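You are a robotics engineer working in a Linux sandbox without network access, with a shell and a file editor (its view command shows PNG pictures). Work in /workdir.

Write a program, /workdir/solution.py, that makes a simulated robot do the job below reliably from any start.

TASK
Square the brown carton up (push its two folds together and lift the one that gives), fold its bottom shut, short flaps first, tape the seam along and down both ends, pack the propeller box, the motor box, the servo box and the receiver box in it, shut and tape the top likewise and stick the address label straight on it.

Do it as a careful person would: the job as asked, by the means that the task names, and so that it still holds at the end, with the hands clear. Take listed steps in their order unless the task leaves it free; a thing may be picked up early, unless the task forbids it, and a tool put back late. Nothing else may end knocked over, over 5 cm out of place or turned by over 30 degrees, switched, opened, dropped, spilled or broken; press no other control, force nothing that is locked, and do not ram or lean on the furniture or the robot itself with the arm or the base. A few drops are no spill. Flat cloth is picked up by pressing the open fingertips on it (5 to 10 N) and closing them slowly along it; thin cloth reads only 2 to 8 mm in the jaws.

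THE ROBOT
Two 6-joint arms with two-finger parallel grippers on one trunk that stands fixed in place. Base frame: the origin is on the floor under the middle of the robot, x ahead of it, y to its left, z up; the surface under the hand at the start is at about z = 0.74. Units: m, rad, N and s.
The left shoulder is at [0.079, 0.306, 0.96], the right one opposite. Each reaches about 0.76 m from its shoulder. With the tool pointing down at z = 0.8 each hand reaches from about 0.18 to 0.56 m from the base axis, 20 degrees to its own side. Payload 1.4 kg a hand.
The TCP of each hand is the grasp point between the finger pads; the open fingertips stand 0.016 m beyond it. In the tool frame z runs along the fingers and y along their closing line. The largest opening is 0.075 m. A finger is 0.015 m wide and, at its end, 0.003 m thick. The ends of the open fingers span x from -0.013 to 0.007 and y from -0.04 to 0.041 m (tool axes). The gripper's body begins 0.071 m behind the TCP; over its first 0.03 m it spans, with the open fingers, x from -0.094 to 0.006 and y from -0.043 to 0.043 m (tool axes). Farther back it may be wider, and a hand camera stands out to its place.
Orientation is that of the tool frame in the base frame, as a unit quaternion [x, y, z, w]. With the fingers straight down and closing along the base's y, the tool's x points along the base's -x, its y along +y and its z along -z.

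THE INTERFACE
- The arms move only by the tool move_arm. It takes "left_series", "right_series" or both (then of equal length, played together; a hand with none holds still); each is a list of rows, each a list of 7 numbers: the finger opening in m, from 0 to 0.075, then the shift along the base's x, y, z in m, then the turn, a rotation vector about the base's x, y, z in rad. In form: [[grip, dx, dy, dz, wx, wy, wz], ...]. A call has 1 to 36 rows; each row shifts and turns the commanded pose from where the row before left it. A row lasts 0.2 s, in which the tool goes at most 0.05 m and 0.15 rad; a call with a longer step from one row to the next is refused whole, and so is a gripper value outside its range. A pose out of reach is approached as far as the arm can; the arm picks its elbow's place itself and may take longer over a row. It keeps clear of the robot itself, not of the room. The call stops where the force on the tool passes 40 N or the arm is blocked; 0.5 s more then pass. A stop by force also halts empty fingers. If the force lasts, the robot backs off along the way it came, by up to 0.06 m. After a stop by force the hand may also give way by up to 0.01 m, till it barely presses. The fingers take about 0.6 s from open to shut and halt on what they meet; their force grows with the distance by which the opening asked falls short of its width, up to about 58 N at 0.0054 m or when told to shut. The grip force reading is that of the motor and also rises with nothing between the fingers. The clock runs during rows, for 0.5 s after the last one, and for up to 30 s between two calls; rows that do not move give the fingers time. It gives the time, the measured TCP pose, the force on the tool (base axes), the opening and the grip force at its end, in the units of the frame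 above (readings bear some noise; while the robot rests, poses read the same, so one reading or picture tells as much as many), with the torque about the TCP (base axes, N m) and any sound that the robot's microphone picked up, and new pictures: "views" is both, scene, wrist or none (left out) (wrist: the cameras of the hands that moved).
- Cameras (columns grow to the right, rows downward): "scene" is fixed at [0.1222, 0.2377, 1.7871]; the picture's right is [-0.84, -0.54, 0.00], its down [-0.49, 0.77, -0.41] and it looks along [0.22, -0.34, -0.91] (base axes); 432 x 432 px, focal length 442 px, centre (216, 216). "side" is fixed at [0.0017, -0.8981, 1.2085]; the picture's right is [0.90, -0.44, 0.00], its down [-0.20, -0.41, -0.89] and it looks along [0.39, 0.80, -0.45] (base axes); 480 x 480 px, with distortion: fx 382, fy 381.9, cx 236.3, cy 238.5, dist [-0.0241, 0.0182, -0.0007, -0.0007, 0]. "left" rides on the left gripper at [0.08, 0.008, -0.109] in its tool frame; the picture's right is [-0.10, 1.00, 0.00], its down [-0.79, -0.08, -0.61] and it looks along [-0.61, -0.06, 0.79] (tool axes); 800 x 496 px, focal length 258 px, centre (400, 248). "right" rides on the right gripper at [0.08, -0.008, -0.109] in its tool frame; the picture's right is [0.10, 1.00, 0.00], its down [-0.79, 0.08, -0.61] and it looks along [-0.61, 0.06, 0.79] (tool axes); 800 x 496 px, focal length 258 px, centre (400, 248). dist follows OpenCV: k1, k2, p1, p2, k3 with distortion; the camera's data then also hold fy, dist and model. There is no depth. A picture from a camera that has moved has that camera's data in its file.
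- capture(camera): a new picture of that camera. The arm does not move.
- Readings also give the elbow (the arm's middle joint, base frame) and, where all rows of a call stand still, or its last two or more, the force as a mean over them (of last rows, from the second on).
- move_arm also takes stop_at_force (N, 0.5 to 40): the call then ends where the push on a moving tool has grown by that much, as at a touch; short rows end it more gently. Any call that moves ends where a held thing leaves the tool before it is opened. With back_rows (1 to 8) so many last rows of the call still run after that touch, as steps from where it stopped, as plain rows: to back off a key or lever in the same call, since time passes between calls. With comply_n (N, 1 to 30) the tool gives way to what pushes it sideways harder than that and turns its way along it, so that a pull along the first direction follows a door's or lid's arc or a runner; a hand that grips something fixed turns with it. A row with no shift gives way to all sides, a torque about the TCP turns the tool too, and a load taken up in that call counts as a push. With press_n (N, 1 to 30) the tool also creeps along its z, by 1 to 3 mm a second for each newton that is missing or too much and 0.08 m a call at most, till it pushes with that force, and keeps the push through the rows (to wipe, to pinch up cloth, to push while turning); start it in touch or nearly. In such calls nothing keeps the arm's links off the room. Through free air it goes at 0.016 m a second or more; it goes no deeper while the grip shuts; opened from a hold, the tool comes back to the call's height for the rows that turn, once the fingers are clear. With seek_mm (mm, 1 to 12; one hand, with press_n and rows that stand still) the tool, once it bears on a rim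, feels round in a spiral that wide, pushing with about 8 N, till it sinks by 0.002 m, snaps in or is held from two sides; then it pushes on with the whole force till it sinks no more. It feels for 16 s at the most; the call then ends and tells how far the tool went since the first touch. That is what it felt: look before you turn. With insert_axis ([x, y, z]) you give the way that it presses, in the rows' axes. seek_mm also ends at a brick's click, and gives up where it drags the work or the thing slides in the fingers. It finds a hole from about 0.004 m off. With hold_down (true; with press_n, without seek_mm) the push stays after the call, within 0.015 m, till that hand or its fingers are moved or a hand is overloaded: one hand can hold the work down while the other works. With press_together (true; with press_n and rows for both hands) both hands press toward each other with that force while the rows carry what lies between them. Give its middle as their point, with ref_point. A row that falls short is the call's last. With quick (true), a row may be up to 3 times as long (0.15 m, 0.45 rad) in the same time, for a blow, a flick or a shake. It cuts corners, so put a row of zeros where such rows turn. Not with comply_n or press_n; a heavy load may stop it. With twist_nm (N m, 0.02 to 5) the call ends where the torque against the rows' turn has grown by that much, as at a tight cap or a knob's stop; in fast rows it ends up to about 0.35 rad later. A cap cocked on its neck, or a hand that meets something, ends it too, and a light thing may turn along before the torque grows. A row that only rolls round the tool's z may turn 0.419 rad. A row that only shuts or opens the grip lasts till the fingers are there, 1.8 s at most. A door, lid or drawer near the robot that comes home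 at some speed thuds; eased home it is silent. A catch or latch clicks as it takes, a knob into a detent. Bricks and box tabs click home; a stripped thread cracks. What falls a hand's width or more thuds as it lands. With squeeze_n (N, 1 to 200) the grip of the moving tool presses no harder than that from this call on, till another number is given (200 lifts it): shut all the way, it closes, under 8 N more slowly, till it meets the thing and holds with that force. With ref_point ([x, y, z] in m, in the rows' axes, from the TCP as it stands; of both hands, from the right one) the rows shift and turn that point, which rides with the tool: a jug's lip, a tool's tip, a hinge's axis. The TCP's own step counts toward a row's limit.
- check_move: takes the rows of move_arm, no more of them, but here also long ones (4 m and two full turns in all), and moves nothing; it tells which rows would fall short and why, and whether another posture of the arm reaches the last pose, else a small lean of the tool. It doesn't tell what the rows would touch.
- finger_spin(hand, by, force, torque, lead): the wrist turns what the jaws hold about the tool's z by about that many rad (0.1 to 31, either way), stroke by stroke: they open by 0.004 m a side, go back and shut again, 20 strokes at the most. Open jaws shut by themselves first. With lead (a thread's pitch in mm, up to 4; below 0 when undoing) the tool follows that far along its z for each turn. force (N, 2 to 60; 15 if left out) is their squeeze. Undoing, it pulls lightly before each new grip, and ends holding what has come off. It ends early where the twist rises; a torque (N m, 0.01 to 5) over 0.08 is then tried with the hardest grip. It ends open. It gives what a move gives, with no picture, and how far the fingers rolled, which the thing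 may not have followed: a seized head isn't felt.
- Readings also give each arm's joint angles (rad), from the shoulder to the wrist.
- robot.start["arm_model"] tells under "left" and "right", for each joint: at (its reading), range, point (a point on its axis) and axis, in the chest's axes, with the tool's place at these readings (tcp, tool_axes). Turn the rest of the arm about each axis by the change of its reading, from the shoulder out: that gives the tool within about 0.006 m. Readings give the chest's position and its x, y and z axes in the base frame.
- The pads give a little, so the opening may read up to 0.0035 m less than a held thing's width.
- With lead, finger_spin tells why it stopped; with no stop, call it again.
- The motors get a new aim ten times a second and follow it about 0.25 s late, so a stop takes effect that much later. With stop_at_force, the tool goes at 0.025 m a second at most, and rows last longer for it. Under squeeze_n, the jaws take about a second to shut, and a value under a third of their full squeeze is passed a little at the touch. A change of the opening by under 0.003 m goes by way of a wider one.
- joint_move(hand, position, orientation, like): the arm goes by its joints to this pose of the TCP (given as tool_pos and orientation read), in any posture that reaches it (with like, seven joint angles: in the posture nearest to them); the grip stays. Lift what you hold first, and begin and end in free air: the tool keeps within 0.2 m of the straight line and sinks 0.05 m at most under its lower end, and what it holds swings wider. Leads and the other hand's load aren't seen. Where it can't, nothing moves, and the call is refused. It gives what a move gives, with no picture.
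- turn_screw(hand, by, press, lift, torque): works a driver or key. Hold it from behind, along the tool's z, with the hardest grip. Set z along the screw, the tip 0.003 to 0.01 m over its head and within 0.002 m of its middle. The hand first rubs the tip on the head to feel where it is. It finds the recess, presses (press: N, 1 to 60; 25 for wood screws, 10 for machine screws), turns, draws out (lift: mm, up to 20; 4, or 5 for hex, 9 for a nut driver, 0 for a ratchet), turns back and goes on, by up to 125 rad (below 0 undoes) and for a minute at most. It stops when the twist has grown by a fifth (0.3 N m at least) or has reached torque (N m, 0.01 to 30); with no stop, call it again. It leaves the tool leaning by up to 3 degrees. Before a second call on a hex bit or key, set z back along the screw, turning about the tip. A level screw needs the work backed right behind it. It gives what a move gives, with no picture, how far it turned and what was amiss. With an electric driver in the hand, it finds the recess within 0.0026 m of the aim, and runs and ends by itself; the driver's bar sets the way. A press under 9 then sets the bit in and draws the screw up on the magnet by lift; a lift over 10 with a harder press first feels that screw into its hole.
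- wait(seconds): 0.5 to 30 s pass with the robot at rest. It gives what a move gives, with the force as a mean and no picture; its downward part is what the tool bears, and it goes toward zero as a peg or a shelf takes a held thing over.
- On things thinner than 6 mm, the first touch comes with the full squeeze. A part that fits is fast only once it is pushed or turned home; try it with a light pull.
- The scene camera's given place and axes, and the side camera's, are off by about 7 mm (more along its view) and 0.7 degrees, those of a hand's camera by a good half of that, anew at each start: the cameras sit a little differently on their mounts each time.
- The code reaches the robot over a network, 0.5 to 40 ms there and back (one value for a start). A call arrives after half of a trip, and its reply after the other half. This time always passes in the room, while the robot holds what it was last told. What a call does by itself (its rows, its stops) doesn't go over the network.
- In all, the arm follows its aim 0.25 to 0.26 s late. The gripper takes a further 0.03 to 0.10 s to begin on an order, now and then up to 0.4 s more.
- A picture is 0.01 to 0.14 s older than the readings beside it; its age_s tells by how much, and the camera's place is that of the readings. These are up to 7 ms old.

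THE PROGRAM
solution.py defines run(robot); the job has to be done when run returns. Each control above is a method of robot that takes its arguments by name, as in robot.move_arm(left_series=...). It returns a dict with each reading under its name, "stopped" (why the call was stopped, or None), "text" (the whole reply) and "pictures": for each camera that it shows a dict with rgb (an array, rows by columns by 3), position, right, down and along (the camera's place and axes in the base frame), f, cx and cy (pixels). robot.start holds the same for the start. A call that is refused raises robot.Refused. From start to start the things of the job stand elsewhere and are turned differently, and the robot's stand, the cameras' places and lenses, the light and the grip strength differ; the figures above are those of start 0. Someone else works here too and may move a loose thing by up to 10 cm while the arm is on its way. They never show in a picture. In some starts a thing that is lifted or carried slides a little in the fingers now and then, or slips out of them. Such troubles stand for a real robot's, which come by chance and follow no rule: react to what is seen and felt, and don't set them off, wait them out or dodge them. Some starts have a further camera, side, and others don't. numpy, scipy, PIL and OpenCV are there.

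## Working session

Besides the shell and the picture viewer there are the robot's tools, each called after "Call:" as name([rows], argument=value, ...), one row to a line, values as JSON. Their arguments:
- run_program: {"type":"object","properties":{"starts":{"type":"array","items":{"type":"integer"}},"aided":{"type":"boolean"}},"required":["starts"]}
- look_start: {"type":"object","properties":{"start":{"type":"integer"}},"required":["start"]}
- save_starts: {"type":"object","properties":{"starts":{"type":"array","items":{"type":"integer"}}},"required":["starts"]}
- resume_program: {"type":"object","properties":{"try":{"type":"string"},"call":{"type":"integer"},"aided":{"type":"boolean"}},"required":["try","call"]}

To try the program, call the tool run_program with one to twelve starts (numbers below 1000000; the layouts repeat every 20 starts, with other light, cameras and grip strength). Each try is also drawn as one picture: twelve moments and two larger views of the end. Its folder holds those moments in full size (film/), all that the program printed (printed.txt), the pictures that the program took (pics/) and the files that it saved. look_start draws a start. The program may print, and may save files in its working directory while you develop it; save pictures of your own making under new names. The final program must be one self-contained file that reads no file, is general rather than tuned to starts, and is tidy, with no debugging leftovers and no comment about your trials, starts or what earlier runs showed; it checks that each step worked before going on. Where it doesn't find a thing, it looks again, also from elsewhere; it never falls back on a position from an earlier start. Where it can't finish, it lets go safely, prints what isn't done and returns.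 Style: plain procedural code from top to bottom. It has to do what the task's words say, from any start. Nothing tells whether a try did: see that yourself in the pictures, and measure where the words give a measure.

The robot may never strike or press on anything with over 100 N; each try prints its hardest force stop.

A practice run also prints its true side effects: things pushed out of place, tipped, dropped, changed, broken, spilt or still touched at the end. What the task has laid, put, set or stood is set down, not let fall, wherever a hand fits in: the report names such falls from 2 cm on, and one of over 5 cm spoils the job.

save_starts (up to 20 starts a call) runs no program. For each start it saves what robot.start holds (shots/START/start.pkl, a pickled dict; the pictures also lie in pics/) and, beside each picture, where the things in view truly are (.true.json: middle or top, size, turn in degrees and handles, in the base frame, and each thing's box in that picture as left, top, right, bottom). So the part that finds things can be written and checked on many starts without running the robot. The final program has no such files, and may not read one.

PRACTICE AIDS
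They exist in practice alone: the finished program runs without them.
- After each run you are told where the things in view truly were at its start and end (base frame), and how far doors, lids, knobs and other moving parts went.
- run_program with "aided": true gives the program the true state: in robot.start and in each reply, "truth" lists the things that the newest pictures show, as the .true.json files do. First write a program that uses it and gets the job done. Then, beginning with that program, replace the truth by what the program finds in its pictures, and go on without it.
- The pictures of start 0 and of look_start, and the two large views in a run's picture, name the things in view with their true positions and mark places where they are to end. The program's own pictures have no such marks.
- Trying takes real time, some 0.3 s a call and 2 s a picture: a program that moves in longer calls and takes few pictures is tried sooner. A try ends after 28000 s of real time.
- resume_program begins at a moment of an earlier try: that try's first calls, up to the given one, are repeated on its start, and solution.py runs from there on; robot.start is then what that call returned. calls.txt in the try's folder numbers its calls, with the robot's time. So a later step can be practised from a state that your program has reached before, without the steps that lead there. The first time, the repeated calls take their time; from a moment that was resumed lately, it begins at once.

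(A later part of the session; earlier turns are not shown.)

```bash
cd /workdir/dev; cat core.py motion.py plan.py
```

```text
import numpy as np
import cv2
from scipy.spatial.transform import Rotation

TABLE = 0.74
OPEN = 0.075
HANDS = ("left", "right")
X, Y, Z = np.eye(3)
DEGREE = np.pi / 180
S = {}
DBG = [lambda *a: 0]


def unit(v):
    v = np.asarray(v, float)
    return v / np.linalg.norm(v)


def turn(vec):
    return cv2.Rodrigues(np.asarray(vec, float))[0]


def rot(axis, degrees):
    return turn(unit(axis) * np.radians(degrees))


def rotvec(R):
    return Rotation.from_matrix(R).as_rotvec()


def pose(p, R=np.eye(3)):
    T = np.eye(4)
    T[:3, :3] = R
    T[:3, 3] = p
    return T


def inv(T):
    return pose(-T[:3, :3].T @ T[:3, 3], T[:3, :3].T)


def apply(T, points):
    return np.asarray(points, float) @ T[:3, :3].T + T[:3, 3]


def shifted(T, d):
    return pose(T[:3, 3] + d, T[:3, :3])


def frame(x, y, yaw, z=TABLE):
    return pose([x, y, z], turn(yaw * Z))


def place_of(T):
    return np.array([T[0, 3], T[1, 3], np.arctan2(-T[0, 1], T[1, 1])])


def aim(z, x):
    """Tool axes with the fingers along z and the camera side toward x."""
    z = unit(z)
    y = unit(np.cross(z, x))
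    return np.column_stack([np.cross(y, z), y, z])


def blend(A, B, s):
    return pose(A[:3, 3] + s * (B[:3, 3] - A[:3, 3]), turn(s * rotvec(B[:3, :3] @ A[:3, :3].T)) @ A[:3, :3])


def apart(A, B):
    return np.linalg.norm(B[:3, 3] - A[:3, 3]), np.linalg.norm(rotvec(B[:3, :3] @ A[:3, :3].T))


BASE = {"left": np.array([0.06, 0.3, 0.96]), "right": np.array([0.06, -0.3, 0.96])}
WRIST = np.array([-0.0445, 0.0, -0.1665])
UPPER, FORE, KINK, NECK = 0.264, 0.2523, 0.2403, 0.074
LIMITS = np.array([[-2.5, 2.5], [-1.536, 2.059], [0.035, 3.054], [-1.536, 1.536], [-1.45, 1.45], [-2.059, 2.059]])


def joints(hand, T):
    """Joint angles for a tool pose, and how far (rad) they stay from their ends; below 0 it is out of reach."""
    w = apply(T, WRIST) - BASE[hand]
    yaw = np.arctan2(w[1], w[0])
    R = turn(-yaw * Z) @ T[:3, :3]
    side = np.arcsin(np.clip(R[1, 2], -1, 1))
    pitch = np.arctan2(R[0, 2], R[2, 2])
    if pitch < -0.5:
        pitch += 2 * np.pi
    local = (turn(pitch * Y) @ turn(-side * X)).T @ R
    roll = np.arctan2(local[1, 0], local[0, 0])
    r = np.hypot(w[0], w[1]) - 0.02 - NECK * np.sin(pitch)
    h = w[2] - NECK * np.cos(pitch)
    c = (r * r + h * h - UPPER ** 2 - FORE ** 2) / (2 * UPPER * FORE)
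    bend = np.arccos(np.clip(c, -1, 1))
    shoulder = np.arctan2(r, h) - np.arctan2(FORE * np.sin(bend), UPPER + FORE * np.cos(bend))
    q = np.array([yaw, shoulder, bend + KINK, pitch - shoulder - bend - KINK, side, roll])
    room = min((q - LIMITS[:, 0]).min(), (LIMITS[:, 1] - q).min(), (0.97 - c) * 2)
    return q, room


def links(hand, q):
    """Shoulder, elbow, the two wrist points and the tool pose for these joint angles."""
    Rz = turn(q[0] * Z)
    shoulder = BASE[hand] + Rz @ (0.02 * X)
    elbow = shoulder + Rz @ turn(q[1] * Y) @ (UPPER * Z)
    first = elbow + Rz @ turn((q[1] + q[2] - KINK) * Y) @ (FORE * Z)
    R = Rz @ turn((q[1] + q[2] + q[3]) * Y)
    second = first + R @ (NECK * Z)
    R = R @ turn(-q[4] * X) @ turn(q[5] * Z)
    return shoulder, elbow, first, second, pose(second - R @ WRIST, R)


def jacobian(hand, q):
    """How the TCP's place and turn change with each joint."""
    T = links(hand, q)[-1]
    near = [links(hand, q + 1e-5 * e)[-1] for e in np.eye(6)]
    return np.column_stack([np.r_[N[:3, 3] - T[:3, 3], rotvec(N[:3, :3] @ T[:3, :3].T)] / 1e-5 for N in near])
from cam import *

NO_LOAD = np.zeros((0, 4))
TIP = np.array([-0.0025, 0, 0.016])


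class Trouble(Exception):
    """A step did not work."""


def require(condition, complaint):
    if not condition:
        raise Trouble(complaint)


def as_read(hand, reading=None):
    r = reading or S["reading"]
    return pose(r[hand + "_tool_pos"], Rotation.from_quat(r[hand + "_orientation"]).as_matrix())


def truly(hand, T, error):
    """Where the tool is when it reads T. error holds six joint offsets and a shift."""
    return shifted(links(hand, joints(hand, T)[0] + error[:6])[-1], error[6:])


def to_read(hand, T):
    """What the tool reads when it is at T, or as near as the joints' ends allow."""
    error = S["error"][hand]
    return links(hand, np.clip(joints(hand, shifted(T, -error[6:]))[0] - error[:6], *(LIMITS + (0.015, -0.015)).T))[-1]


def measured(hand):
    return truly(hand, as_read(hand), S["error"][hand])


def force(hand):
    return np.array(S["reading"][hand + "_force"])


def gap(hand):
    return S["reading"][hand + "_finger_gap"]


def aimed(hand):
    return truly(hand, S["sent"][hand], S["error"][hand])


def begin(robot):
    S.update(robot=robot, reading=robot.start, error={h: np.zeros(9) for h in HANDS}, grey={}, world={}, things={}, held={}, guesses=[], heard="")
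    S["load"] = {h: NO_LOAD for h in HANDS}
    S["sent"] = {h: as_read(h) for h in HANDS}
    S["grip"] = {h: min(OPEN, gap(h)) for h in HANDS}
    S["mount"] = {h: inv(as_read(h)) @ view_of(robot.start["pictures"][h])["T"] for h in HANDS}
    S["mount"].update({c: view_of(p)["T"] for c, p in robot.start["pictures"].items() if c not in HANDS})


def line(A, B, speed=0.2, spin=0.62):
    """The poses, one a row, that lead from A to B."""
    d, a = apart(A, B)
    n = max(1, int(np.ceil(max(d / (0.2 * speed), a / (0.2 * spin)) - 1e-6)))
    return [blend(A, B, (i + 1) / n) for i in range(n)]


def route(hand, stops, speed=0.2, spin=0.62):
    rows, last = [], aimed(hand)
    for T in stops:
        rows += line(last, T, speed, spin)
        last = T
    return rows


def play(paths, grips=None, **options):
    """Play one pose a row for each hand in paths."""
    n = max(len(p) for p in paths.values())
    paths = {h: list(p) + [p[-1]] * (n - len(p)) for h, p in paths.items()}
    grips = {h: np.broadcast_to((grips or {}).get(h, S["grip"][h]), n) for h in paths}
    for h, path in paths.items():
        require(min(joints(h, T)[1] for T in path) > -0.08, f"the {h} hand cannot reach that far")
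    for i in range(0, n, 36):
        series = {}
        for h, path in paths.items():
            rows, last = [], S["sent"][h]
            for T, g in zip(path[i:i + 36], grips[h][i:]):
                T = to_read(h, T)
                d, a = apart(last, T)
                T = blend(last, T, min(1, 0.0499 / (d + 1e-9), 0.1499 / (a + 1e-9)))
                rows.append([float(v) for v in (g, *(T[:3, 3] - last[:3, 3]), *rotvec(T[:3, :3] @ last[:3, :3].T))])
                last = T
            series[h + "_series"] = rows
            S["sent"][h], S["grip"][h] = last, rows[-1][0]
        S["reading"] = r = S["robot"].move_arm(**series, **options)
        S["heard"] += str(r.get("heard"))
        if r["stopped"] or "short by" in r["text"]:
            for h in paths:
                S["sent"][h] = as_read(h)
            raise Trouble(r["stopped"] or "an arm fell short")


def go(hand, *stops, grip=None, speed=0.2, spin=0.62, **options):
    play({hand: route(hand, stops, speed, spin)}, None if grip is None else {hand: grip}, **options)


def go_both(left, right, grips=None, speed=0.2, spin=0.62, **options):
    """Take both hands through their lists of poses, in step."""
    paths, last = {h: [] for h in HANDS}, {h: aimed(h) for h in HANDS}
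    for pair in zip(left, right):
        n = max(len(line(last[h], T, speed, spin)) for h, T in zip(HANDS, pair))
        for h, T in zip(HANDS, pair):
            paths[h] += [blend(last[h], T, (i + 1) / n) for i in range(n)]
            last[h] = T
    play(paths, grips, **options)


def pause(seconds):
    S["reading"] = S["robot"].wait(seconds=seconds)


def settle(goals, within=0.002, tries=3):
    """Correct what the soft joints leave short of these poses. Gives each hand's lead, the shift that its aim needs."""
    for k in range(tries):
        paths = {}
        for h, T in goals.items():
            now, A = measured(h), aimed(h)
            d, a = apart(now, T)
            if np.linalg.norm(force(h)) > 15:
                continue
            if a > 0.035 and k == 0:
                paths[h] = line(A, pose(A[:3, 3] + T[:3, 3] - now[:3, 3], T[:3, :3] @ now[:3, :3].T @ A[:3, :3]))
            elif d > within:
                paths[h] = line(A, shifted(A, 0.85 * (T[:3, 3] - now[:3, 3])))
        if paths:
            play(paths)
    return {h: aimed(h)[:3, 3] - T[:3, 3] for h, T in goals.items()}


def tip(point, R):
    """The tool pose that has the fingertips' middle at this point."""
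    return pose(point - R @ TIP, R)


def fingertip(T):
    return apply(T, TIP)


STIFF = np.array([250, 250, 200, 12, 14, 9])


def bearing(hand, T, push, point=TIP):
    """The aim that makes the soft arm stand at T while that point of the tool pushes with this force."""
    q = joints(hand, T)[0]
    return links(hand, q + jacobian(hand, q).T @ np.r_[push, np.cross(T[:3, :3] @ point, push)] / STIFF)[-1]
from body import *
from motion import *

BEAM = cuboid((-0.07, -0.44, 0.79), (0.158, 0.44, 0.862))
POST = cuboid((-0.08, -0.03, 0.86), (-0.015, 0.03, 1.7))
MARGIN = 0.025
FINGER = np.array([[-0.0025, 0.002, 0.009, 0.008], [-0.005, 0.004, -0.005, 0.011], [-0.003, 0.006, -0.022, 0.011], [-0.022, 0.006, -0.024, 0.012],
                   *[[x, 0.01, -0.043, 0.012] for x in (-0.004, -0.022, -0.04)], *[[x, 0.008, -0.062, 0.014] for x in np.linspace(-0.085, -0.004, 5)]])
PALM = np.array([*[[x, y, -0.08, 0.021] for x in (-0.06, -0.03) for y in (-0.025, 0, 0.025)], *[[-0.0445, 0, z, 0.033] for z in (-0.11, -0.14, -0.17)],
                 [0.092, 0, -0.123, 0.027], *[[x, 0, -0.13, 0.012] for x in (0.005, 0.03, 0.055)]])
GIRTH = np.r_[0.033, 0.035, 0.035, [0.042] * 8]


def block(T, lo, hi):
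    """A box to keep clear of, given by two corners in the frame T."""
    return inv(T @ pose(np.add(lo, hi) / 2)), np.abs(np.subtract(hi, lo)) / 2


def balls(hand, q, opening):
    """Middles and radii of spheres that cover the arm, the hand and what it holds."""
    shoulder, elbow, first, second, T = links(hand, q)
    finger = FINGER + [0, opening / 2, 0, 0]
    own = np.vstack([finger, finger * [1, -1, 1, 1], PALM, S["load"][hand]])
    out = np.cross(unit(second - first), [-np.sin(q[0]), np.cos(q[0]), 0])
    arm = [second, second + 0.06 * out, (first + second) / 2, *np.linspace(first, elbow, 6), *np.linspace(elbow, shoulder, 4)[1:3]]
    return np.vstack([apply(T, own[:, :3]), arm]), np.r_[own[:, 3], GIRTH]


def corners_of(blocks):
    return [apply(inv(T), cuboid(-half, half)) for T, half in blocks]


def clearance(blocks):
    """A function that tells how far points stay from these blocks."""
    frames, halves = np.array([b[0][:3] for b in blocks]), np.array([b[1] for b in blocks])

    def distance(points):
        d = np.abs((points @ frames[:, :, :3].reshape(-1, 3).T).reshape(len(points), -1, 3) + frames[:, :, 3]) - halves
        return (np.linalg.norm(np.maximum(d, 0), axis=2) + np.minimum(d.max(2), 0)).min(1)

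    return distance


def world_without(*names):
    return [b for name, blocks in S["world"].items() if name not in names for b in blocks]


def gauge(hand, ignore=(), also=()):
    """A function that tells how far the arm's spheres stay from the things known, the other arm and its own upper arm."""
    other, from_things = HANDS[hand == "left"], clearance([*world_without(*ignore), *also])
    centres, sizes = balls(other, joints(other, aimed(other))[0], gap(other))

    def distance(points, radii):
        d = from_things(points)
        if other not in ignore:
            d = np.minimum(d, (np.linalg.norm(points[:, None] - centres, axis=2) - sizes).min(1))
        upper = np.vstack([points[-3:], BASE[hand], BASE[hand] - 0.06 * Z])
        d[:-10] = np.minimum(d[:-10], np.linalg.norm(points[:-10, None] - upper, axis=2).min(1) - 0.072)
        return d - radii

    return distance


def way(hand, q0, q1, opening):
    """Joint angles that lead from q0 to q1 clear of everything, or None."""
    distance = gauge(hand)
    ends = [(p, distance(p, r)) for p, r in (balls(hand, q, opening) for q in (q0, q1))]
    lever = np.array([0.5, 0.5, 0.45, 0.25, 0.2, 0.12]) + 0.2 * bool(len(S["load"][hand]))

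    def free(a, b):
        s, length = 0, np.linalg.norm((b - a) * lever) + 1e-9
        while True:
            p, r = balls(hand, a + s * (b - a), opening)
            need = np.min([d - 0.002 + 0.15 * np.linalg.norm(p - at, axis=1) for at, d in ends], 0)
            spare = (distance(p, r) - np.minimum(need, MARGIN)).min()
            if spare < 0 or s == 1:
                return spare >= 0
            s = min(1, s + (0.01 + spare) / length)

    if ends[1][1].min() < -0.03:
        return None
    if free(q0, q1):
        return [q0, q1]
    chance, trees, found = np.random.default_rng(0), [[[q0]], [[q1]]], []
    for i in range(1500):
        mine, others = trees[i % 2], trees[1 - i % 2]
        q = mine[chance.integers(len(mine))][-1] + chance.normal(0, chance.uniform(0.01, 0.1), 6) / lever
        q = np.clip(q, LIMITS[:, 0] + [0, 0, 0.5, 0, 0, 0] + 0.13, LIMITS[:, 1] - 0.13)
        a, b = (min(tree, key=lambda path: np.linalg.norm((path[-1] - q) * lever)) for tree in (mine, others))
        if free(a[-1], q):
            mine.append(a + [q])
            if free(q, b[-1]):
                found.append((a + [q] + b[::-1])[::1 - 2 * (i % 2)])
        if len(found) > 3 or (found and i > 400):
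            break
    if not found:
        return None
    path = min(found, key=lambda p: np.linalg.norm(np.diff(p, axis=0) * lever, axis=1).sum())
    for _ in range(2):
        path, short = [a + s * (b - a) for a, b in zip(path, path[1:]) for s in (0, 0.5)] + path[-1:], []
        while len(path) > 1:
            short.append(path[0])
            path = path[next((k for k in range(len(path) - 1, 1, -1) if free(path[0], path[k])), 1):]
        path = (short + path)[::-1]
    return path


def sweep(hand, q0, q1, pace=1):
    """The rows that take the arm from one set of joint angles to another."""
    fine = [links(hand, q0 + s * (q1 - q0))[-1] for s in np.linspace(0, 1, 13)]
    n = int(np.ceil(12 * max(max(d / 0.046, a / 0.14) for d, a in map(apart, fine, fine[1:])) / pace)) or 1
    return [links(hand, q0 + s * (q1 - q0))[-1] for s in np.arange(1, n + 1) / n]


def travel(hand, T, grip=None):
    """Take the hand through free air to this pose."""
    q, room = joints(hand, T)
    path = way(hand, joints(hand, aimed(hand))[0], q, max(gap(hand), grip or 0)) if room > -0.05 else None
    require(path, f"the {hand} hand finds no free way")
    rows = [row for a, b in zip(path, path[1:]) for row in sweep(hand, a, b, 0.7 if len(S["load"][hand]) else 1)]
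    play({hand: rows}, None if grip is None else {hand: grip})


def hover(hand, T, grip=None):
    """Travel to this pose and settle there. Gives the hand's lead."""
    travel(hand, T, grip)
    return settle({hand: T})[hand]


def parking(hand):
    return pose([0.27, 0.42 if hand == "left" else -0.5, 0.98], aim([0.15, 0, -1], -X))


def park(*hands):
    for hand in hands:
        if max(apart(aimed(hand), parking(hand))) > 0.03:
            travel(hand, parking(hand))


def furnish():
    """Note the table and the robot's stand."""
    S["world"] = {"table": [block(np.eye(4), (-1, -2, 0.5), (2, 2, TABLE))],
                  "stand": [block(np.eye(4), BEAM[0], BEAM[-1]), block(np.eye(4), POST[0] - 0.02, POST[-1] + 0.02)]}


def clear_of_stand(points):
    """How far a thing with these points lies in front of the robot's stand, whose beam hangs low over the table."""
    return np.where(np.abs(points[..., 1]) < BEAM[-1, 1] + 0.02, points[..., 0] - BEAM[-1, 0], 1).min(-1)


def axes(azimuth, lean, roll=0):
    """Tool axes with the fingers leaning from straight down toward this azimuth. With no roll the camera is behind them."""
    return rot(Z, azimuth) @ rot(Y, -lean) @ aim(-Z, -X) @ rot(Z, roll)
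```

```bash
cd /workdir/dev; cat carry.py handle.py
```

```text
from see import *

WORK_GRIP = (0, -10, 0)
GUN_BALLS = np.array([*[[*(ROLL + rot(Z, a) @ (0.028 * X)), 0.031] for a in range(0, 360, 60)], [*ROLLER, 0.029], [0.1, -0.03, 0, 0.029],
                      [0.07, -0.03, 0, 0.029], [-0.005, -0.025, -0.015, 0.022], [-0.005, 0.003, -0.015, 0.022],
                      *[[h, HANDLE, 0, 0.018] for h in (-0.138, -0.105, -0.072, -0.04)]])


def hold_pose(name, size, flip, lean, tilt):
    """The tool's pose on a box or the gun that lies at the origin."""
    if name == "gun":
        point = [-0.075 if flip else -0.052, HANDLE, GUN_HEIGHT - 0.003 - 0.0012 * min(0, lean + 10) * bool(flip)]
    else:
        point = [0, 0, max(size[2] - 0.008, 0.024 + 0.0004 * abs(tilt))]
    return pose(point, rot(Z, flip) @ rot(X, tilt) @ rot(Y, lean) @ aim(-Z, X))


def opening_for(name, size):
    return OPEN if name == "gun" else min(OPEN, size[1] + 0.026)


def holds(hand, name, T, size, flips=None, leans=(0, 8, -8), tilts=(0, 6, -6), room=0.06, also=()):
    """The holds (flip, lean, tilt) by which the hand gets at the thing at T, the best first."""
    distance, found = gauge(hand, ("table", name, *HANDS), also), []
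    beneath = clearance(S["world"]["table"] + thing_blocks(name, T, size))
    for flip in flips or range(0, 360, 90 if size and size[0] == size[1] else 180):
        for lean in leans:
            for tilt in tilts:
                low = T @ hold_pose(name, size, flip, lean, tilt)
                (q, below), (_, above) = joints(hand, low), joints(hand, shifted(low, 0.05 * Z))
                clear = distance(*balls(hand, q, opening_for(name, size))).min() if min(below, above) > room else -1
                if clear > -0.001 and beneath(apply(low, hand_body(hand, opening_for(name, size)))).min() > 0.002:
                    found.append((abs(lean) / 2 + abs(tilt) - 500 * min(clear, 0.025) - 20 * min(below, 0.3), flip, lean, tilt))
                    break
    return [hold[1:] for hold in sorted(found)]


def ready_holds(name, T, size, later=False):
    """The holds by which the right hand can take a thing to work with it: now, or later, with the carton open on its work spot."""
    carton = block(frame(*S["places"]["work"]), (-0.095, -0.13, 0), (0.095, 0.13, 0.19))
    return holds("right", name, T, size, *[[v] for v in WORK_GRIP] * (name == "gun"), room=0.14 if later else 0.06, also=[carton] * later)


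def footprint(name, size):
    """Points on the outline of a thing that lies at the origin."""
    rims = [c[[0, 2, 6, 4]] for c in corners_of(thing_blocks(name, np.eye(4), size))]
    return np.vstack([np.linspace(rim, np.roll(rim, 1, 0), 4)[1:].reshape(-1, 3) for rim in rims]) + 0.02 * Z


def zones_for(name):
    """The room that a thing has to leave free: that kept for the carton and the hands and, unless it is the gun, for the gun at work."""
    return S["zones"] + [block(frame(*S["places"]["work"]), (-0.04, -0.2, 0), (0.04, 0.17, 0.1))] * (name != "gun")


def free_spots(name, size):
    """Poses on the table where a thing is clear of everything and of the room kept for the carton, the handiest first."""
    distance, rim, found = clearance(world_without("table", name) + zones_for(name)), footprint(name, size), []
    spots = np.array([[x, y, TABLE] for x in np.arange(0.2, 0.62, 0.02) for y in np.arange(-0.7, -0.25 if name == "gun" else 0.45, 0.02)])
    spots = spots[np.linalg.norm(spots[:, :2] - BASE["right"][:2], axis=1) < 0.62]
    for yaw in np.radians(range(-20, 91, 10) if name == "gun" else range(0, 180, 30)):
        points = spots[:, None] + rim @ turn(yaw * Z).T
        inside = -(points[..., :2] @ S["edges"][:, :2].T + S["edges"][:, 2]).max((1, 2))
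        keep = (inside > (-0.02 if name == "gun" else 0.01)) & (clear_of_stand(points) > 0.02)
        clear = distance(points[keep].reshape(-1, 3)).reshape(-1, len(rim)).min(1)
        far = np.maximum(np.linalg.norm(spots[keep, :2] - BASE["right"][:2], axis=1), 0.44)
        cost = far / 3 - np.minimum(clear, 0.05) - np.minimum(inside[keep], 0.03) + 0.02 * np.linalg.norm(spots[keep] - S["things"][name][0][:3, 3], axis=1)
        found += [(c, x, y, yaw) for c, (x, y, _), room in zip(cost, spots[keep], clear) if room > 0.015]
    return [frame(*spot[1:]) for spot in sorted(found)]


def holding(hand):
    """The name of what the hand holds. Notes it as lost if the jaws have shut on nothing."""
    if hand in S["held"] and gap(hand) < 0.012:
        name = S["held"].pop(hand)[0]
        S["things"][name] = frame(*measured(hand)[:2, 3], 0), S["things"][name][1]
        S["load"][hand] = NO_LOAD
    return S["held"].get(hand, [None])[0]


def where(name):
    """A thing's pose on the table and its size; it is looked for first if it was lost."""
    if name not in S["world"]:
        find([name], S["things"][name][0][:2, 3])
    return S["things"][name]


def take(hand, name, hold):
    """Pick a thing up by this hold. Tells whether it still lay there when the hand came."""
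    T, size = S["things"][name]
    grip = hold_pose(name, size, *hold)
    above = shifted(T @ grip, 0.05 * Z)
    lead = hover(hand, above, opening_for(name, size))
    if not spot(name, [look(hand)], place_of(T), 0.04):
        del S["world"][name]
        return False
    off, turned = apart(T, S["things"][name][0])
    if off > 0.015 or turned > 0.2 or S["things"][name][1] != size:
        return False
    low = S["things"][name][0] @ grip
    go(hand, shifted(low, lead + 0.035 * Z), speed=0.08)
    lead = settle({hand: shifted(low, 0.035 * Z)})[hand]
    go(hand, shifted(low, lead), speed=0.08)
    lead = settle({hand: low})[hand]
    go(hand, aimed(hand), grip=0, squeeze_n=200 if name == "gun" else 20)
    DBG[0]("shut", name, gap(hand))
    if abs(gap(hand) - (size[1] if size else 0.023)) > 0.007:
        go(hand, aimed(hand), aimed(hand), aimed(hand), grip=opening_for(name, size))
        raise Trouble(f"the jaws have missed the {name}")
    del S["world"][name]
    if name == "gun":
        load = GUN_BALLS + (0, 0, GUN_HEIGHT, 0)
    else:
        load = np.array([[x * (size[0] - size[1]), 0, size[2] / 2, 0.6 * size[1]] for x in np.linspace(-0.5, 0.5, 4)])
    grip = hold_pose(name, size, *hold[:2], 0)
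    S["held"][hand], S["load"][hand] = (name, hold, grip), np.c_[apply(inv(grip), load[:, :3]), load[:, 3]]
    out = (0.02 - clear_of_stand(apply(S["things"][name][0], footprint(name, size))).clip(max=0.02)) * X
    go(hand, *[shifted(low, lead + d) for d in (0.005 * Z, out + 0.005 * Z, out + 0.05 * Z)], speed=0.08)
    require(holding(hand), f"the {name} has slipped out")
    return True


def lower(hand, low, lead):
    """Lower what the hand holds till the tool is at low or it rests. Gives the hand's lead."""
    for height in (0.026, 0.017, 0.008, 0.004, 0):
        require(holding(hand), f"the {hand} hand has lost its load")
        go(hand, shifted(low, lead + height * Z), speed=0.06)
        if force(hand)[2] > (10 if height > 0.01 else 5):
            break
        if height == 0.008:
            lead = settle({hand: shifted(low, height * Z)})[hand]
    if force(hand)[2] > 10:
        go(hand, shifted(aimed(hand), 0.003 * Z))
    return lead


def release(hand):
    name = S["held"].pop(hand)[0]
    S["load"][hand] = NO_LOAD
    go(hand, aimed(hand), aimed(hand), aimed(hand), grip=min(OPEN, gap(hand) + (0.03 if name == "gun" else 0.013)))


def put(hand, T, hold=None):
    """Set what the hand holds down on the table at T."""
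    name, taken, _ = S["held"][hand]
    size = S["things"][name][1]
    low = T @ hold_pose(name, size, *(hold or taken))
    above = shifted(low, 0.05 * Z)
    lower(hand, low, hover(hand, above))
    note(name, T, size)
    release(hand)
    go(hand, shifted(above, 0.02 * Z), speed=0.1)


def put_away(hand):
    """Set what the hand holds down where it lay, or on a free spot if it cannot go there."""
    name, hold, _ = S["held"][hand]
    (T, size), distance = S["things"][name], clearance(world_without("table"))
    rim = apply(T, footprint(name, size))
    goals = [T] * bool(min(distance(rim).min(), clear_of_stand(rim)) > 0.015) + free_spots(name, size)
    for room in (0.1, 0.03):
        for goal in goals:
            if holds(hand, name, goal, size, *[[v] for v in hold], room=room):
                return put(hand, goal)
    raise Trouble(f"there is no place to put the {name}")


def plan_move(name, for_work):
    """A hand, its hold on a thing, a free spot and the hold there. The right hand can take it up there for work, if may or must be."""
    T, size = where(name)
    tilts = (0, 6, -6) if name == "gun" else (0, 8, -8, 16, -16, 24, -24)
    takes = [(hand, hold) for hand in HANDS for hold in holds(hand, name, T, size, None, (0, 10, -10, 15, -15, 20, -20), tilts)[:4]]
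    spots = free_spots(name, size)
    for handy, most in ((True, 8), (True, 24), (for_work, 24)):
        for goal in spots:
            if not handy or ready_holds(name, goal, size, True):
                for hand, hold in takes:
                    puts = abs(hold[2]) <= most and holds(hand, name, goal, size, hold[:1] * (name == "gun"), hold[1:2], tilts[:1 + 2 * (name != "gun")])
                    if puts:
                        return hand, hold, goal, puts[0]
    raise Trouble(f"there is no place to put the {name}")


def move(name, for_work):
    """Take a thing to a free spot."""
    for _ in range(4):
        hand, hold, goal, there = plan_move(name, for_work)
        DBG[0]("move", name, hand, hold, place_of(goal), there)
        if take(hand, name, hold):
            put(hand, goal, there)
            if not spot(name, [look(hand)], place_of(goal), 0.06):
                del S["world"][name]
            return park(hand)
    raise Trouble(f"the {name} is never where it was")


def fetch(name):
    """Get a thing into the right hand, ready for work, by way of a handier spot if need be."""
    for _ in range(6):
        if holding("right") == name:
            return
        options = ready_holds(name, *where(name))
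        if options:
            take("right", name, options[0])
        else:
            move(name, True)
    raise Trouble(f"the {name} cannot be picked up")
from carry import *

FINGERS = 0.045
OUTER, INNER = TIP - FINGERS / 2 * Y, TIP + FINGERS / 2 * Y
FOLD = LONG / 2 + 0.002


def bed():
    """The frame of the wall on which the lying carton rests."""
    return carton_frame()[0] @ pose(WIDE / 2 * np.sin(S["carton"][3]) * Y)


def expect_opened(B, angle):
    """Believe that the carton lies on the wall at B with its side walls raised to this angle."""
    expect(place_of(B @ pose(-WIDE / 2 * np.cos(angle * DEGREE) * Y)), 90 - angle)


def leaning(B, y, z, lean, part=TIP, pitch=0):
    """The tool's pose with this part at y and z over the bed, its fingers leaning to the left and pitched ahead."""
    R = rot(X, lean) @ rot(Y, -pitch) @ aim(-Z, -X)
    return B @ pose([0, y, z] - R @ part, R)


def at_folds(B, angle, off=0, heights=(0, 0)):
    """The left fingertips at the fold on the table and the right ones at the fold that gives, raised to this angle."""
    at = lambda *values: np.interp(angle, [35, 60, 80, 90], values)
    _, y, z = rot(X, -angle) @ ((at(0, 0.002, 0.007, 0.011) - WIDE) * Y) - (FOLD + off) * Y
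    return [leaning(B, FOLD + off, heights[0], at(-16, -24, -32, -32), TIP, S["pitch"][0]),
            leaning(B, y, z + heights[1], at(30, 26, 16, 12), OUTER, S["pitch"][1] * at(1, 0.5, 0, 0))]


def choose_pitches(places):
    """Pitch each hand as little as keeps it clear of things and in reach at these beds and angles."""
    def merit(k, pitch):
        S["pitch"] = pitch, pitch
        hand, poses = HANDS[k], [at_folds(B, angle, 0.012)[k] for B, angle in places]
        clear = min(gauge(hand, ("table", "carton", *HANDS))(*balls(hand, joints(hand, T)[0], k * FINGERS)).min() for T in poses)
        over_table = apply(poses[0], hand_body(hand, k * FINGERS))[:, 2].min() - TABLE
        DBG[0]("merit", k, pitch, clear, over_table)
        return min(clear, 0.015) + 3 * min(over_table, 0.008) + 0.1 * min(0.12, *[joints(hand, T)[1] for T in poses]) - 0.0001 * abs(pitch)

    S["pitch"] = [max(range(-24, 31, 6), key=lambda pitch: merit(k, pitch)) for k in (0, 1)]
    DBG[0]("pitch", S["pitch"])


def push_folds(steps, heights, lead, speed):
    """Push the folds together through these steps of bed, angle, force and the two hands' lifts."""
    poses = []
    for B, angle, push, lifts in steps:
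        left, right = (shifted(T, lead[h]) for h, T in zip(HANDS, at_folds(B, angle, 0, np.add(heights, lifts))))
        poses.append((bearing("left", left, -push * B[:3, 1] - 2 * Z * (not np.ravel(lifts)[0])), bearing("right", right, push * B[:3, 1] + Z * (angle > 5), OUTER)))
    go_both(*zip(*poses), speed=speed, spin=0.2)


def meet_folds(B, angle, height):
    """Feel for the table beside the folds and bring the fingertips to them. Gives the fingertips' heights and the hands' leads."""
    def sink(off, heights, speed):
        goals = dict(zip(HANDS, at_folds(B, angle, off, heights)))
        go_both(*[[shifted(goals[h], lead[h])] for h in HANDS], speed=speed)
        return goals

    lead = {h: hover(h, T, grip) for h, T, grip in zip(HANDS, at_folds(B, angle, 0.012, (0.05, 0.05)), (0, FINGERS))}
    check_unmoved()
    lead = settle(sink(0.012, (0.014, 0.014), 0.06))
    sink(0.012, (-0.007, 0 if angle else -0.007), 0.03)
    heights = np.array([fingertip(measured("left"))[2] - TABLE + 0.0035, 0 if angle else apply(measured("right"), OUTER)[2] - TABLE + height])
    DBG[0]("table", heights - (0.0035, height))
    sink(0.012, heights + 0.003, 0.04)
    lead = settle(sink(0.004, heights, 0.04), 0.0008)
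    return heights, {h: lead[h] + side * 0.002 * B[:3, 1] for h, side in zip(HANDS, (-1, 1))}


def drag(goal):
    """Slide the flat carton to this place."""
    start, end = bed(), frame(*goal) @ pose(WIDE / 2 * Y)
    choose_pitches([(start, 0), (end, 0)])
    heights, lead = meet_folds(start, 0, 0.003)
    push_folds([(start, 0, 4, 0), (start, 0, 10, 0)], heights, lead, 0.04)
    expect(goal)
    push_folds([(end, 0, 10, 0), (end, 0, 0, 0)], heights, lead, 0.04)
    go_both(*zip(at_folds(end, 0, 0.012, heights + 0.004), at_folds(end, 0, 0.012, (0.05, 0.05))), speed=0.06)
    see_carton()


def on_top(B, angle, height, push=0):
    """The right fingertip on the upper wall, near its right end."""
    _, y, z = rot(X, -angle) @ (-WIDE * Y) + [0, 0.04 - LONG / 2, 0.007 + height]
    return bearing("right", leaning(B, y, z, 4, INNER), -push * Z, INNER)


def bend_over(B, angle):
    """Press on the upper wall, take it along far past square and hold it there, so that the creases come to rest square."""
    go("right", on_top(B, angle, 0, 12), speed=0.04)
    height = (apply(measured("right"), INNER) - apply(on_top(B, angle, 0), INNER))[2]
    DBG[0]("height", height)
    expect_opened(B, 90)
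    if max(apart(aimed("left"), parking("left"))) > 0.03:
        go("left", *[leaning(B, FOLD + y, z, -32, TIP, S["pitch"][0]) for y, z in ((0.02, 0.02), (0.035, 0.1))], speed=0.1)
        park("left")
    for angles, seconds in ((np.linspace(angle, 135, 8), 10), (np.linspace(135, 91, 7), 2)):
        go("right", *[on_top(B, a, height, np.interp(a, [105, 130], [11, 5])) for a in angles], speed=0.08)
        DBG[0]("show", "bent")
        pause(seconds)
    go("right", on_top(B, 91, height), on_top(B, 91, 0.05), speed=0.05)
    see_carton()


def bend_again():
    """Set the creases of a carton that stands open but not square."""
    B, angle = bed(), 90 - shear()
    hover("right", on_top(B, angle, 0.03), FINGERS)
    check_unmoved()
    bend_over(B, angle)


def open_up(shift, height):
    """Push the folds together and lift the one that gives, shift the carton to the right as it stands open, and set its creases."""
    B, angle = bed(), 0 if shear() > 80 else 90 - shear()
    moved, reached = lambda part: B @ pose(-part * shift * Y), max(30, angle + 5)
    choose_pitches([(B, angle), (B, 60), (moved(1), 90)])
    heights, lead = meet_folds(B, angle, height)
    push_folds([(B, angle, 4, 0)], heights, lead, 0.05)
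    if angle < 20:
        push_folds([(B, angle, 24, 0)], heights, lead, 0.05)
        push_folds([(B, angle, 24, (0, 0.012))], heights, lead, 0.03)
    heights[1], lead = 0.003, {h: np.zeros(3) for h in HANDS}
    push_folds([(B, a, push, 0) for a, push in ((8, 20), (12, 16), (20, 12)) if a > angle] + [(B, reached, 11 - reached / 15, 0)], heights, lead, 0.06)
    sunk = (apply(measured("right"), OUTER) - apply(at_folds(B, reached)[1], OUTER)) @ B[:3, 1]
    DBG[0]("sunk", sunk)
    if not -0.003 < sunk < 0.012:
        push_folds([(B, max(a, angle), push, 0) for a, push in ((20, 6), (8, 8), (0, 0))], heights, lead, 0.06)
        raise Trouble("the fold does not give")
    expect_opened(B, 30)
    push_folds([(B, max(a, reached), push, 0) for a, push in ((45, 6), (60, 4))], heights, lead, 0.06)
    push_folds([(moved(part), max(a, reached), push, 0.012) for part, a, push in ((0, 62, 4), (0.5, 70, 3), (1, 80, 2))], heights, lead, 0.06)
    expect_opened(moved(1), 55)
    push_folds([(moved(1), 90, 2, 0.004)], heights, lead, 0.06)
    bend_over(moved(1), 90)


def clamp_axes(lean, pitch):
    n = rot(Y, pitch) @ Z
    b = np.radians(lean)
    return aim(n * np.sin(b) - Y * np.cos(b), n * np.cos(b) + Y * np.sin(b))


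def clamp_and_carry(goal, tumble):
    """Take the carton by its ends and set it down at goal; with tumble, a quarter turn over, away from the robot."""
    start, before, shut = S["carton"][:3], 90 * lying(), flaps()[0] > 80
    corners = cuboid((-0.0885, -END, -0.0545 if S["carton"][8] > 0.8 else -0.136), (0.0885, END, 0.0545 if shut else 0.136))
    grasp, push = (-0.022 * Z, 14) if shut else (0 * Z, 12)
    lead, twist = np.zeros((2, 3)), np.zeros(3)

    def hands(t, lift, off=0):
        """From t = -1 to 0 the carton swings toward its new yaw, from 0 to 1 it goes to the goal."""
        F = frame(*(start + max(t, 0) * (goal - start))[:2], np.interp(t, [-1, 0, 1], [start[2], min(start[2], goal[2]), goal[2]]))
        yaw, tipped = np.degrees(place_of(F)[2]), 90 * max(t, 0) * tumble
        turned = rot(Y, before + tipped)
        middle = (lift - (corners @ turned[2]).min()) * Z + turned @ grasp
        return (F @ tip(middle + (END + 0.0045 + off) * Y, clamp_axes(33, pitch + tipped)),
                tip(apply(F, middle - (END + 0.003 + off) * Y), axes(max(76, yaw + 55 - skew), min(58, 66 - yaw / 2), 80)), F[:3, 1])

    def carry(steps, force, speed):
        poses = [(bearing("left", pose(L[:3, 3] + lead[0], turn(twist) @ L[:3, :3]), -force * a), bearing("right", shifted(R, lead[1]), force * a))
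                 for L, R, a in (hands(*step) for step in steps)]
        go_both(*zip(*poses), speed=speed, spin=5 * speed)
        L, R, a = hands(*steps[-1])
        miss = np.array([fingertip(T) - fingertip(measured(h)) for h, T in zip(HANDS, (L, R))])
        lead[:] += 0.6 * (miss - np.outer(miss @ a, a))
        twist[:] += 0.6 * rotvec(L[:3, :3] @ measured("left")[:3, :3].T)
        DBG[0]("carry", steps[-1], miss, (miss[0] - miss[1]) @ a)

    skew = 0
    for pitch in range(122, 155, 4) if tumble else (180,):
        if min(joints("left", hands(t, 0, off)[0])[1] for t, off in ((-1, 0.025), (0, 0))) > 0.1:
            break
    while skew < 20 and min(joints("right", bearing("right", R, push * a))[1] for _, R, a in (hands(t, 0.02) for t in (-1, 1))) < 0.06:
        skew += 4
    ahead = {h: hover(h, T, OPEN * (h == "left")) for h, T in zip(HANDS, hands(-1, 0, 0.025))}
    check_unmoved()
    go_both(*[[shifted(T, ahead[h])] for h, T in zip(HANDS, hands(-1, 0, -0.003))], speed=0.04)
    carry([(-1, 0)], push, 0.04)
    if tumble and lying():
        expect(goal, -shear(), *np.degrees(S["carton"][[[9, 8, 10, 11], [5, 4, 6, 7]]]), False)
    else:
        expect(goal, lying=tumble or lying())
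    carry([(-1, 0.02), (-0.5, 0.02), (0, 0.02)], push, 0.06)
    for part in np.linspace(0, 1, 10)[1:].reshape(3, 3):
        carry([(t, 0.025) for t in part], push, 0.08)
    carry([(1, 0.016)], push, 0.04)
    carry([(1, 0.007)], push, 0.04)
    carry([(1, 0.005)], 0, 0.04)
    go_both(*zip(hands(1, 0.005, 0.03)[:2]), speed=0.06)
    see_carton()


def pinch_pose(hand, F, top, off=0, bent=1):
    """The jaws round the upright short flap on this hand's side."""
    side, lean, slant = (1, 22, 18) if hand == "left" else (-1, 0, 38)
    return F @ pose([0, side * (LONG + BOARD) / 2, top + off] + rot(X, -lean * bent) @ (0.066 * Z), rot(X, -lean) @ axes(0, slant))


def set_square(goal):
    """Take the standing carton by its short flaps and set it down square at goal."""
    start, (F, top) = S["carton"][:3], carton_frame()
    lead = {h: hover(h, pinch_pose(h, F, top, 0.06, 0.3), OPEN) for h in HANDS}
    check_unmoved()

    def hands(*steps, **options):
        go_both(*[[shifted(pinch_pose(h, frame(*(start + t * (goal - start))), top, off, bent), lead[h]) for t, off, bent in steps] for h in HANDS], **options)

    hands((0, 0, 0.3), speed=0.1)
    go("right", aimed("right"), grip=0, squeeze_n=200)
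    hands((0, 0, 1), grips={"left": 0.02}, speed=0.04)
    go("left", aimed("left"), grip=0, squeeze_n=200)
    DBG[0]("pinched", np.array([gap(h) for h in HANDS]))
    require(min(gap(h) for h in HANDS) > 0.0008, "the jaws have missed a short flap")
    expect(goal, 0)
    hands(*[(t, 0.012, 1) for t in np.linspace(0, 1, 5)], speed=0.06, spin=0.3)
    lead = settle({h: pinch_pose(h, frame(*goal), top, 0.012) for h in HANDS})
    hands((1, -0.001, 1), speed=0.04)
    go("left", aimed("left"), grip=0.02)
    hands((1, -0.001, 0), speed=0.04)
    hands((1, -0.001, 0), grips={h: 0.06 for h in HANDS})
    hands((1, 0.06, 0), speed=0.1)
    see_carton()
```

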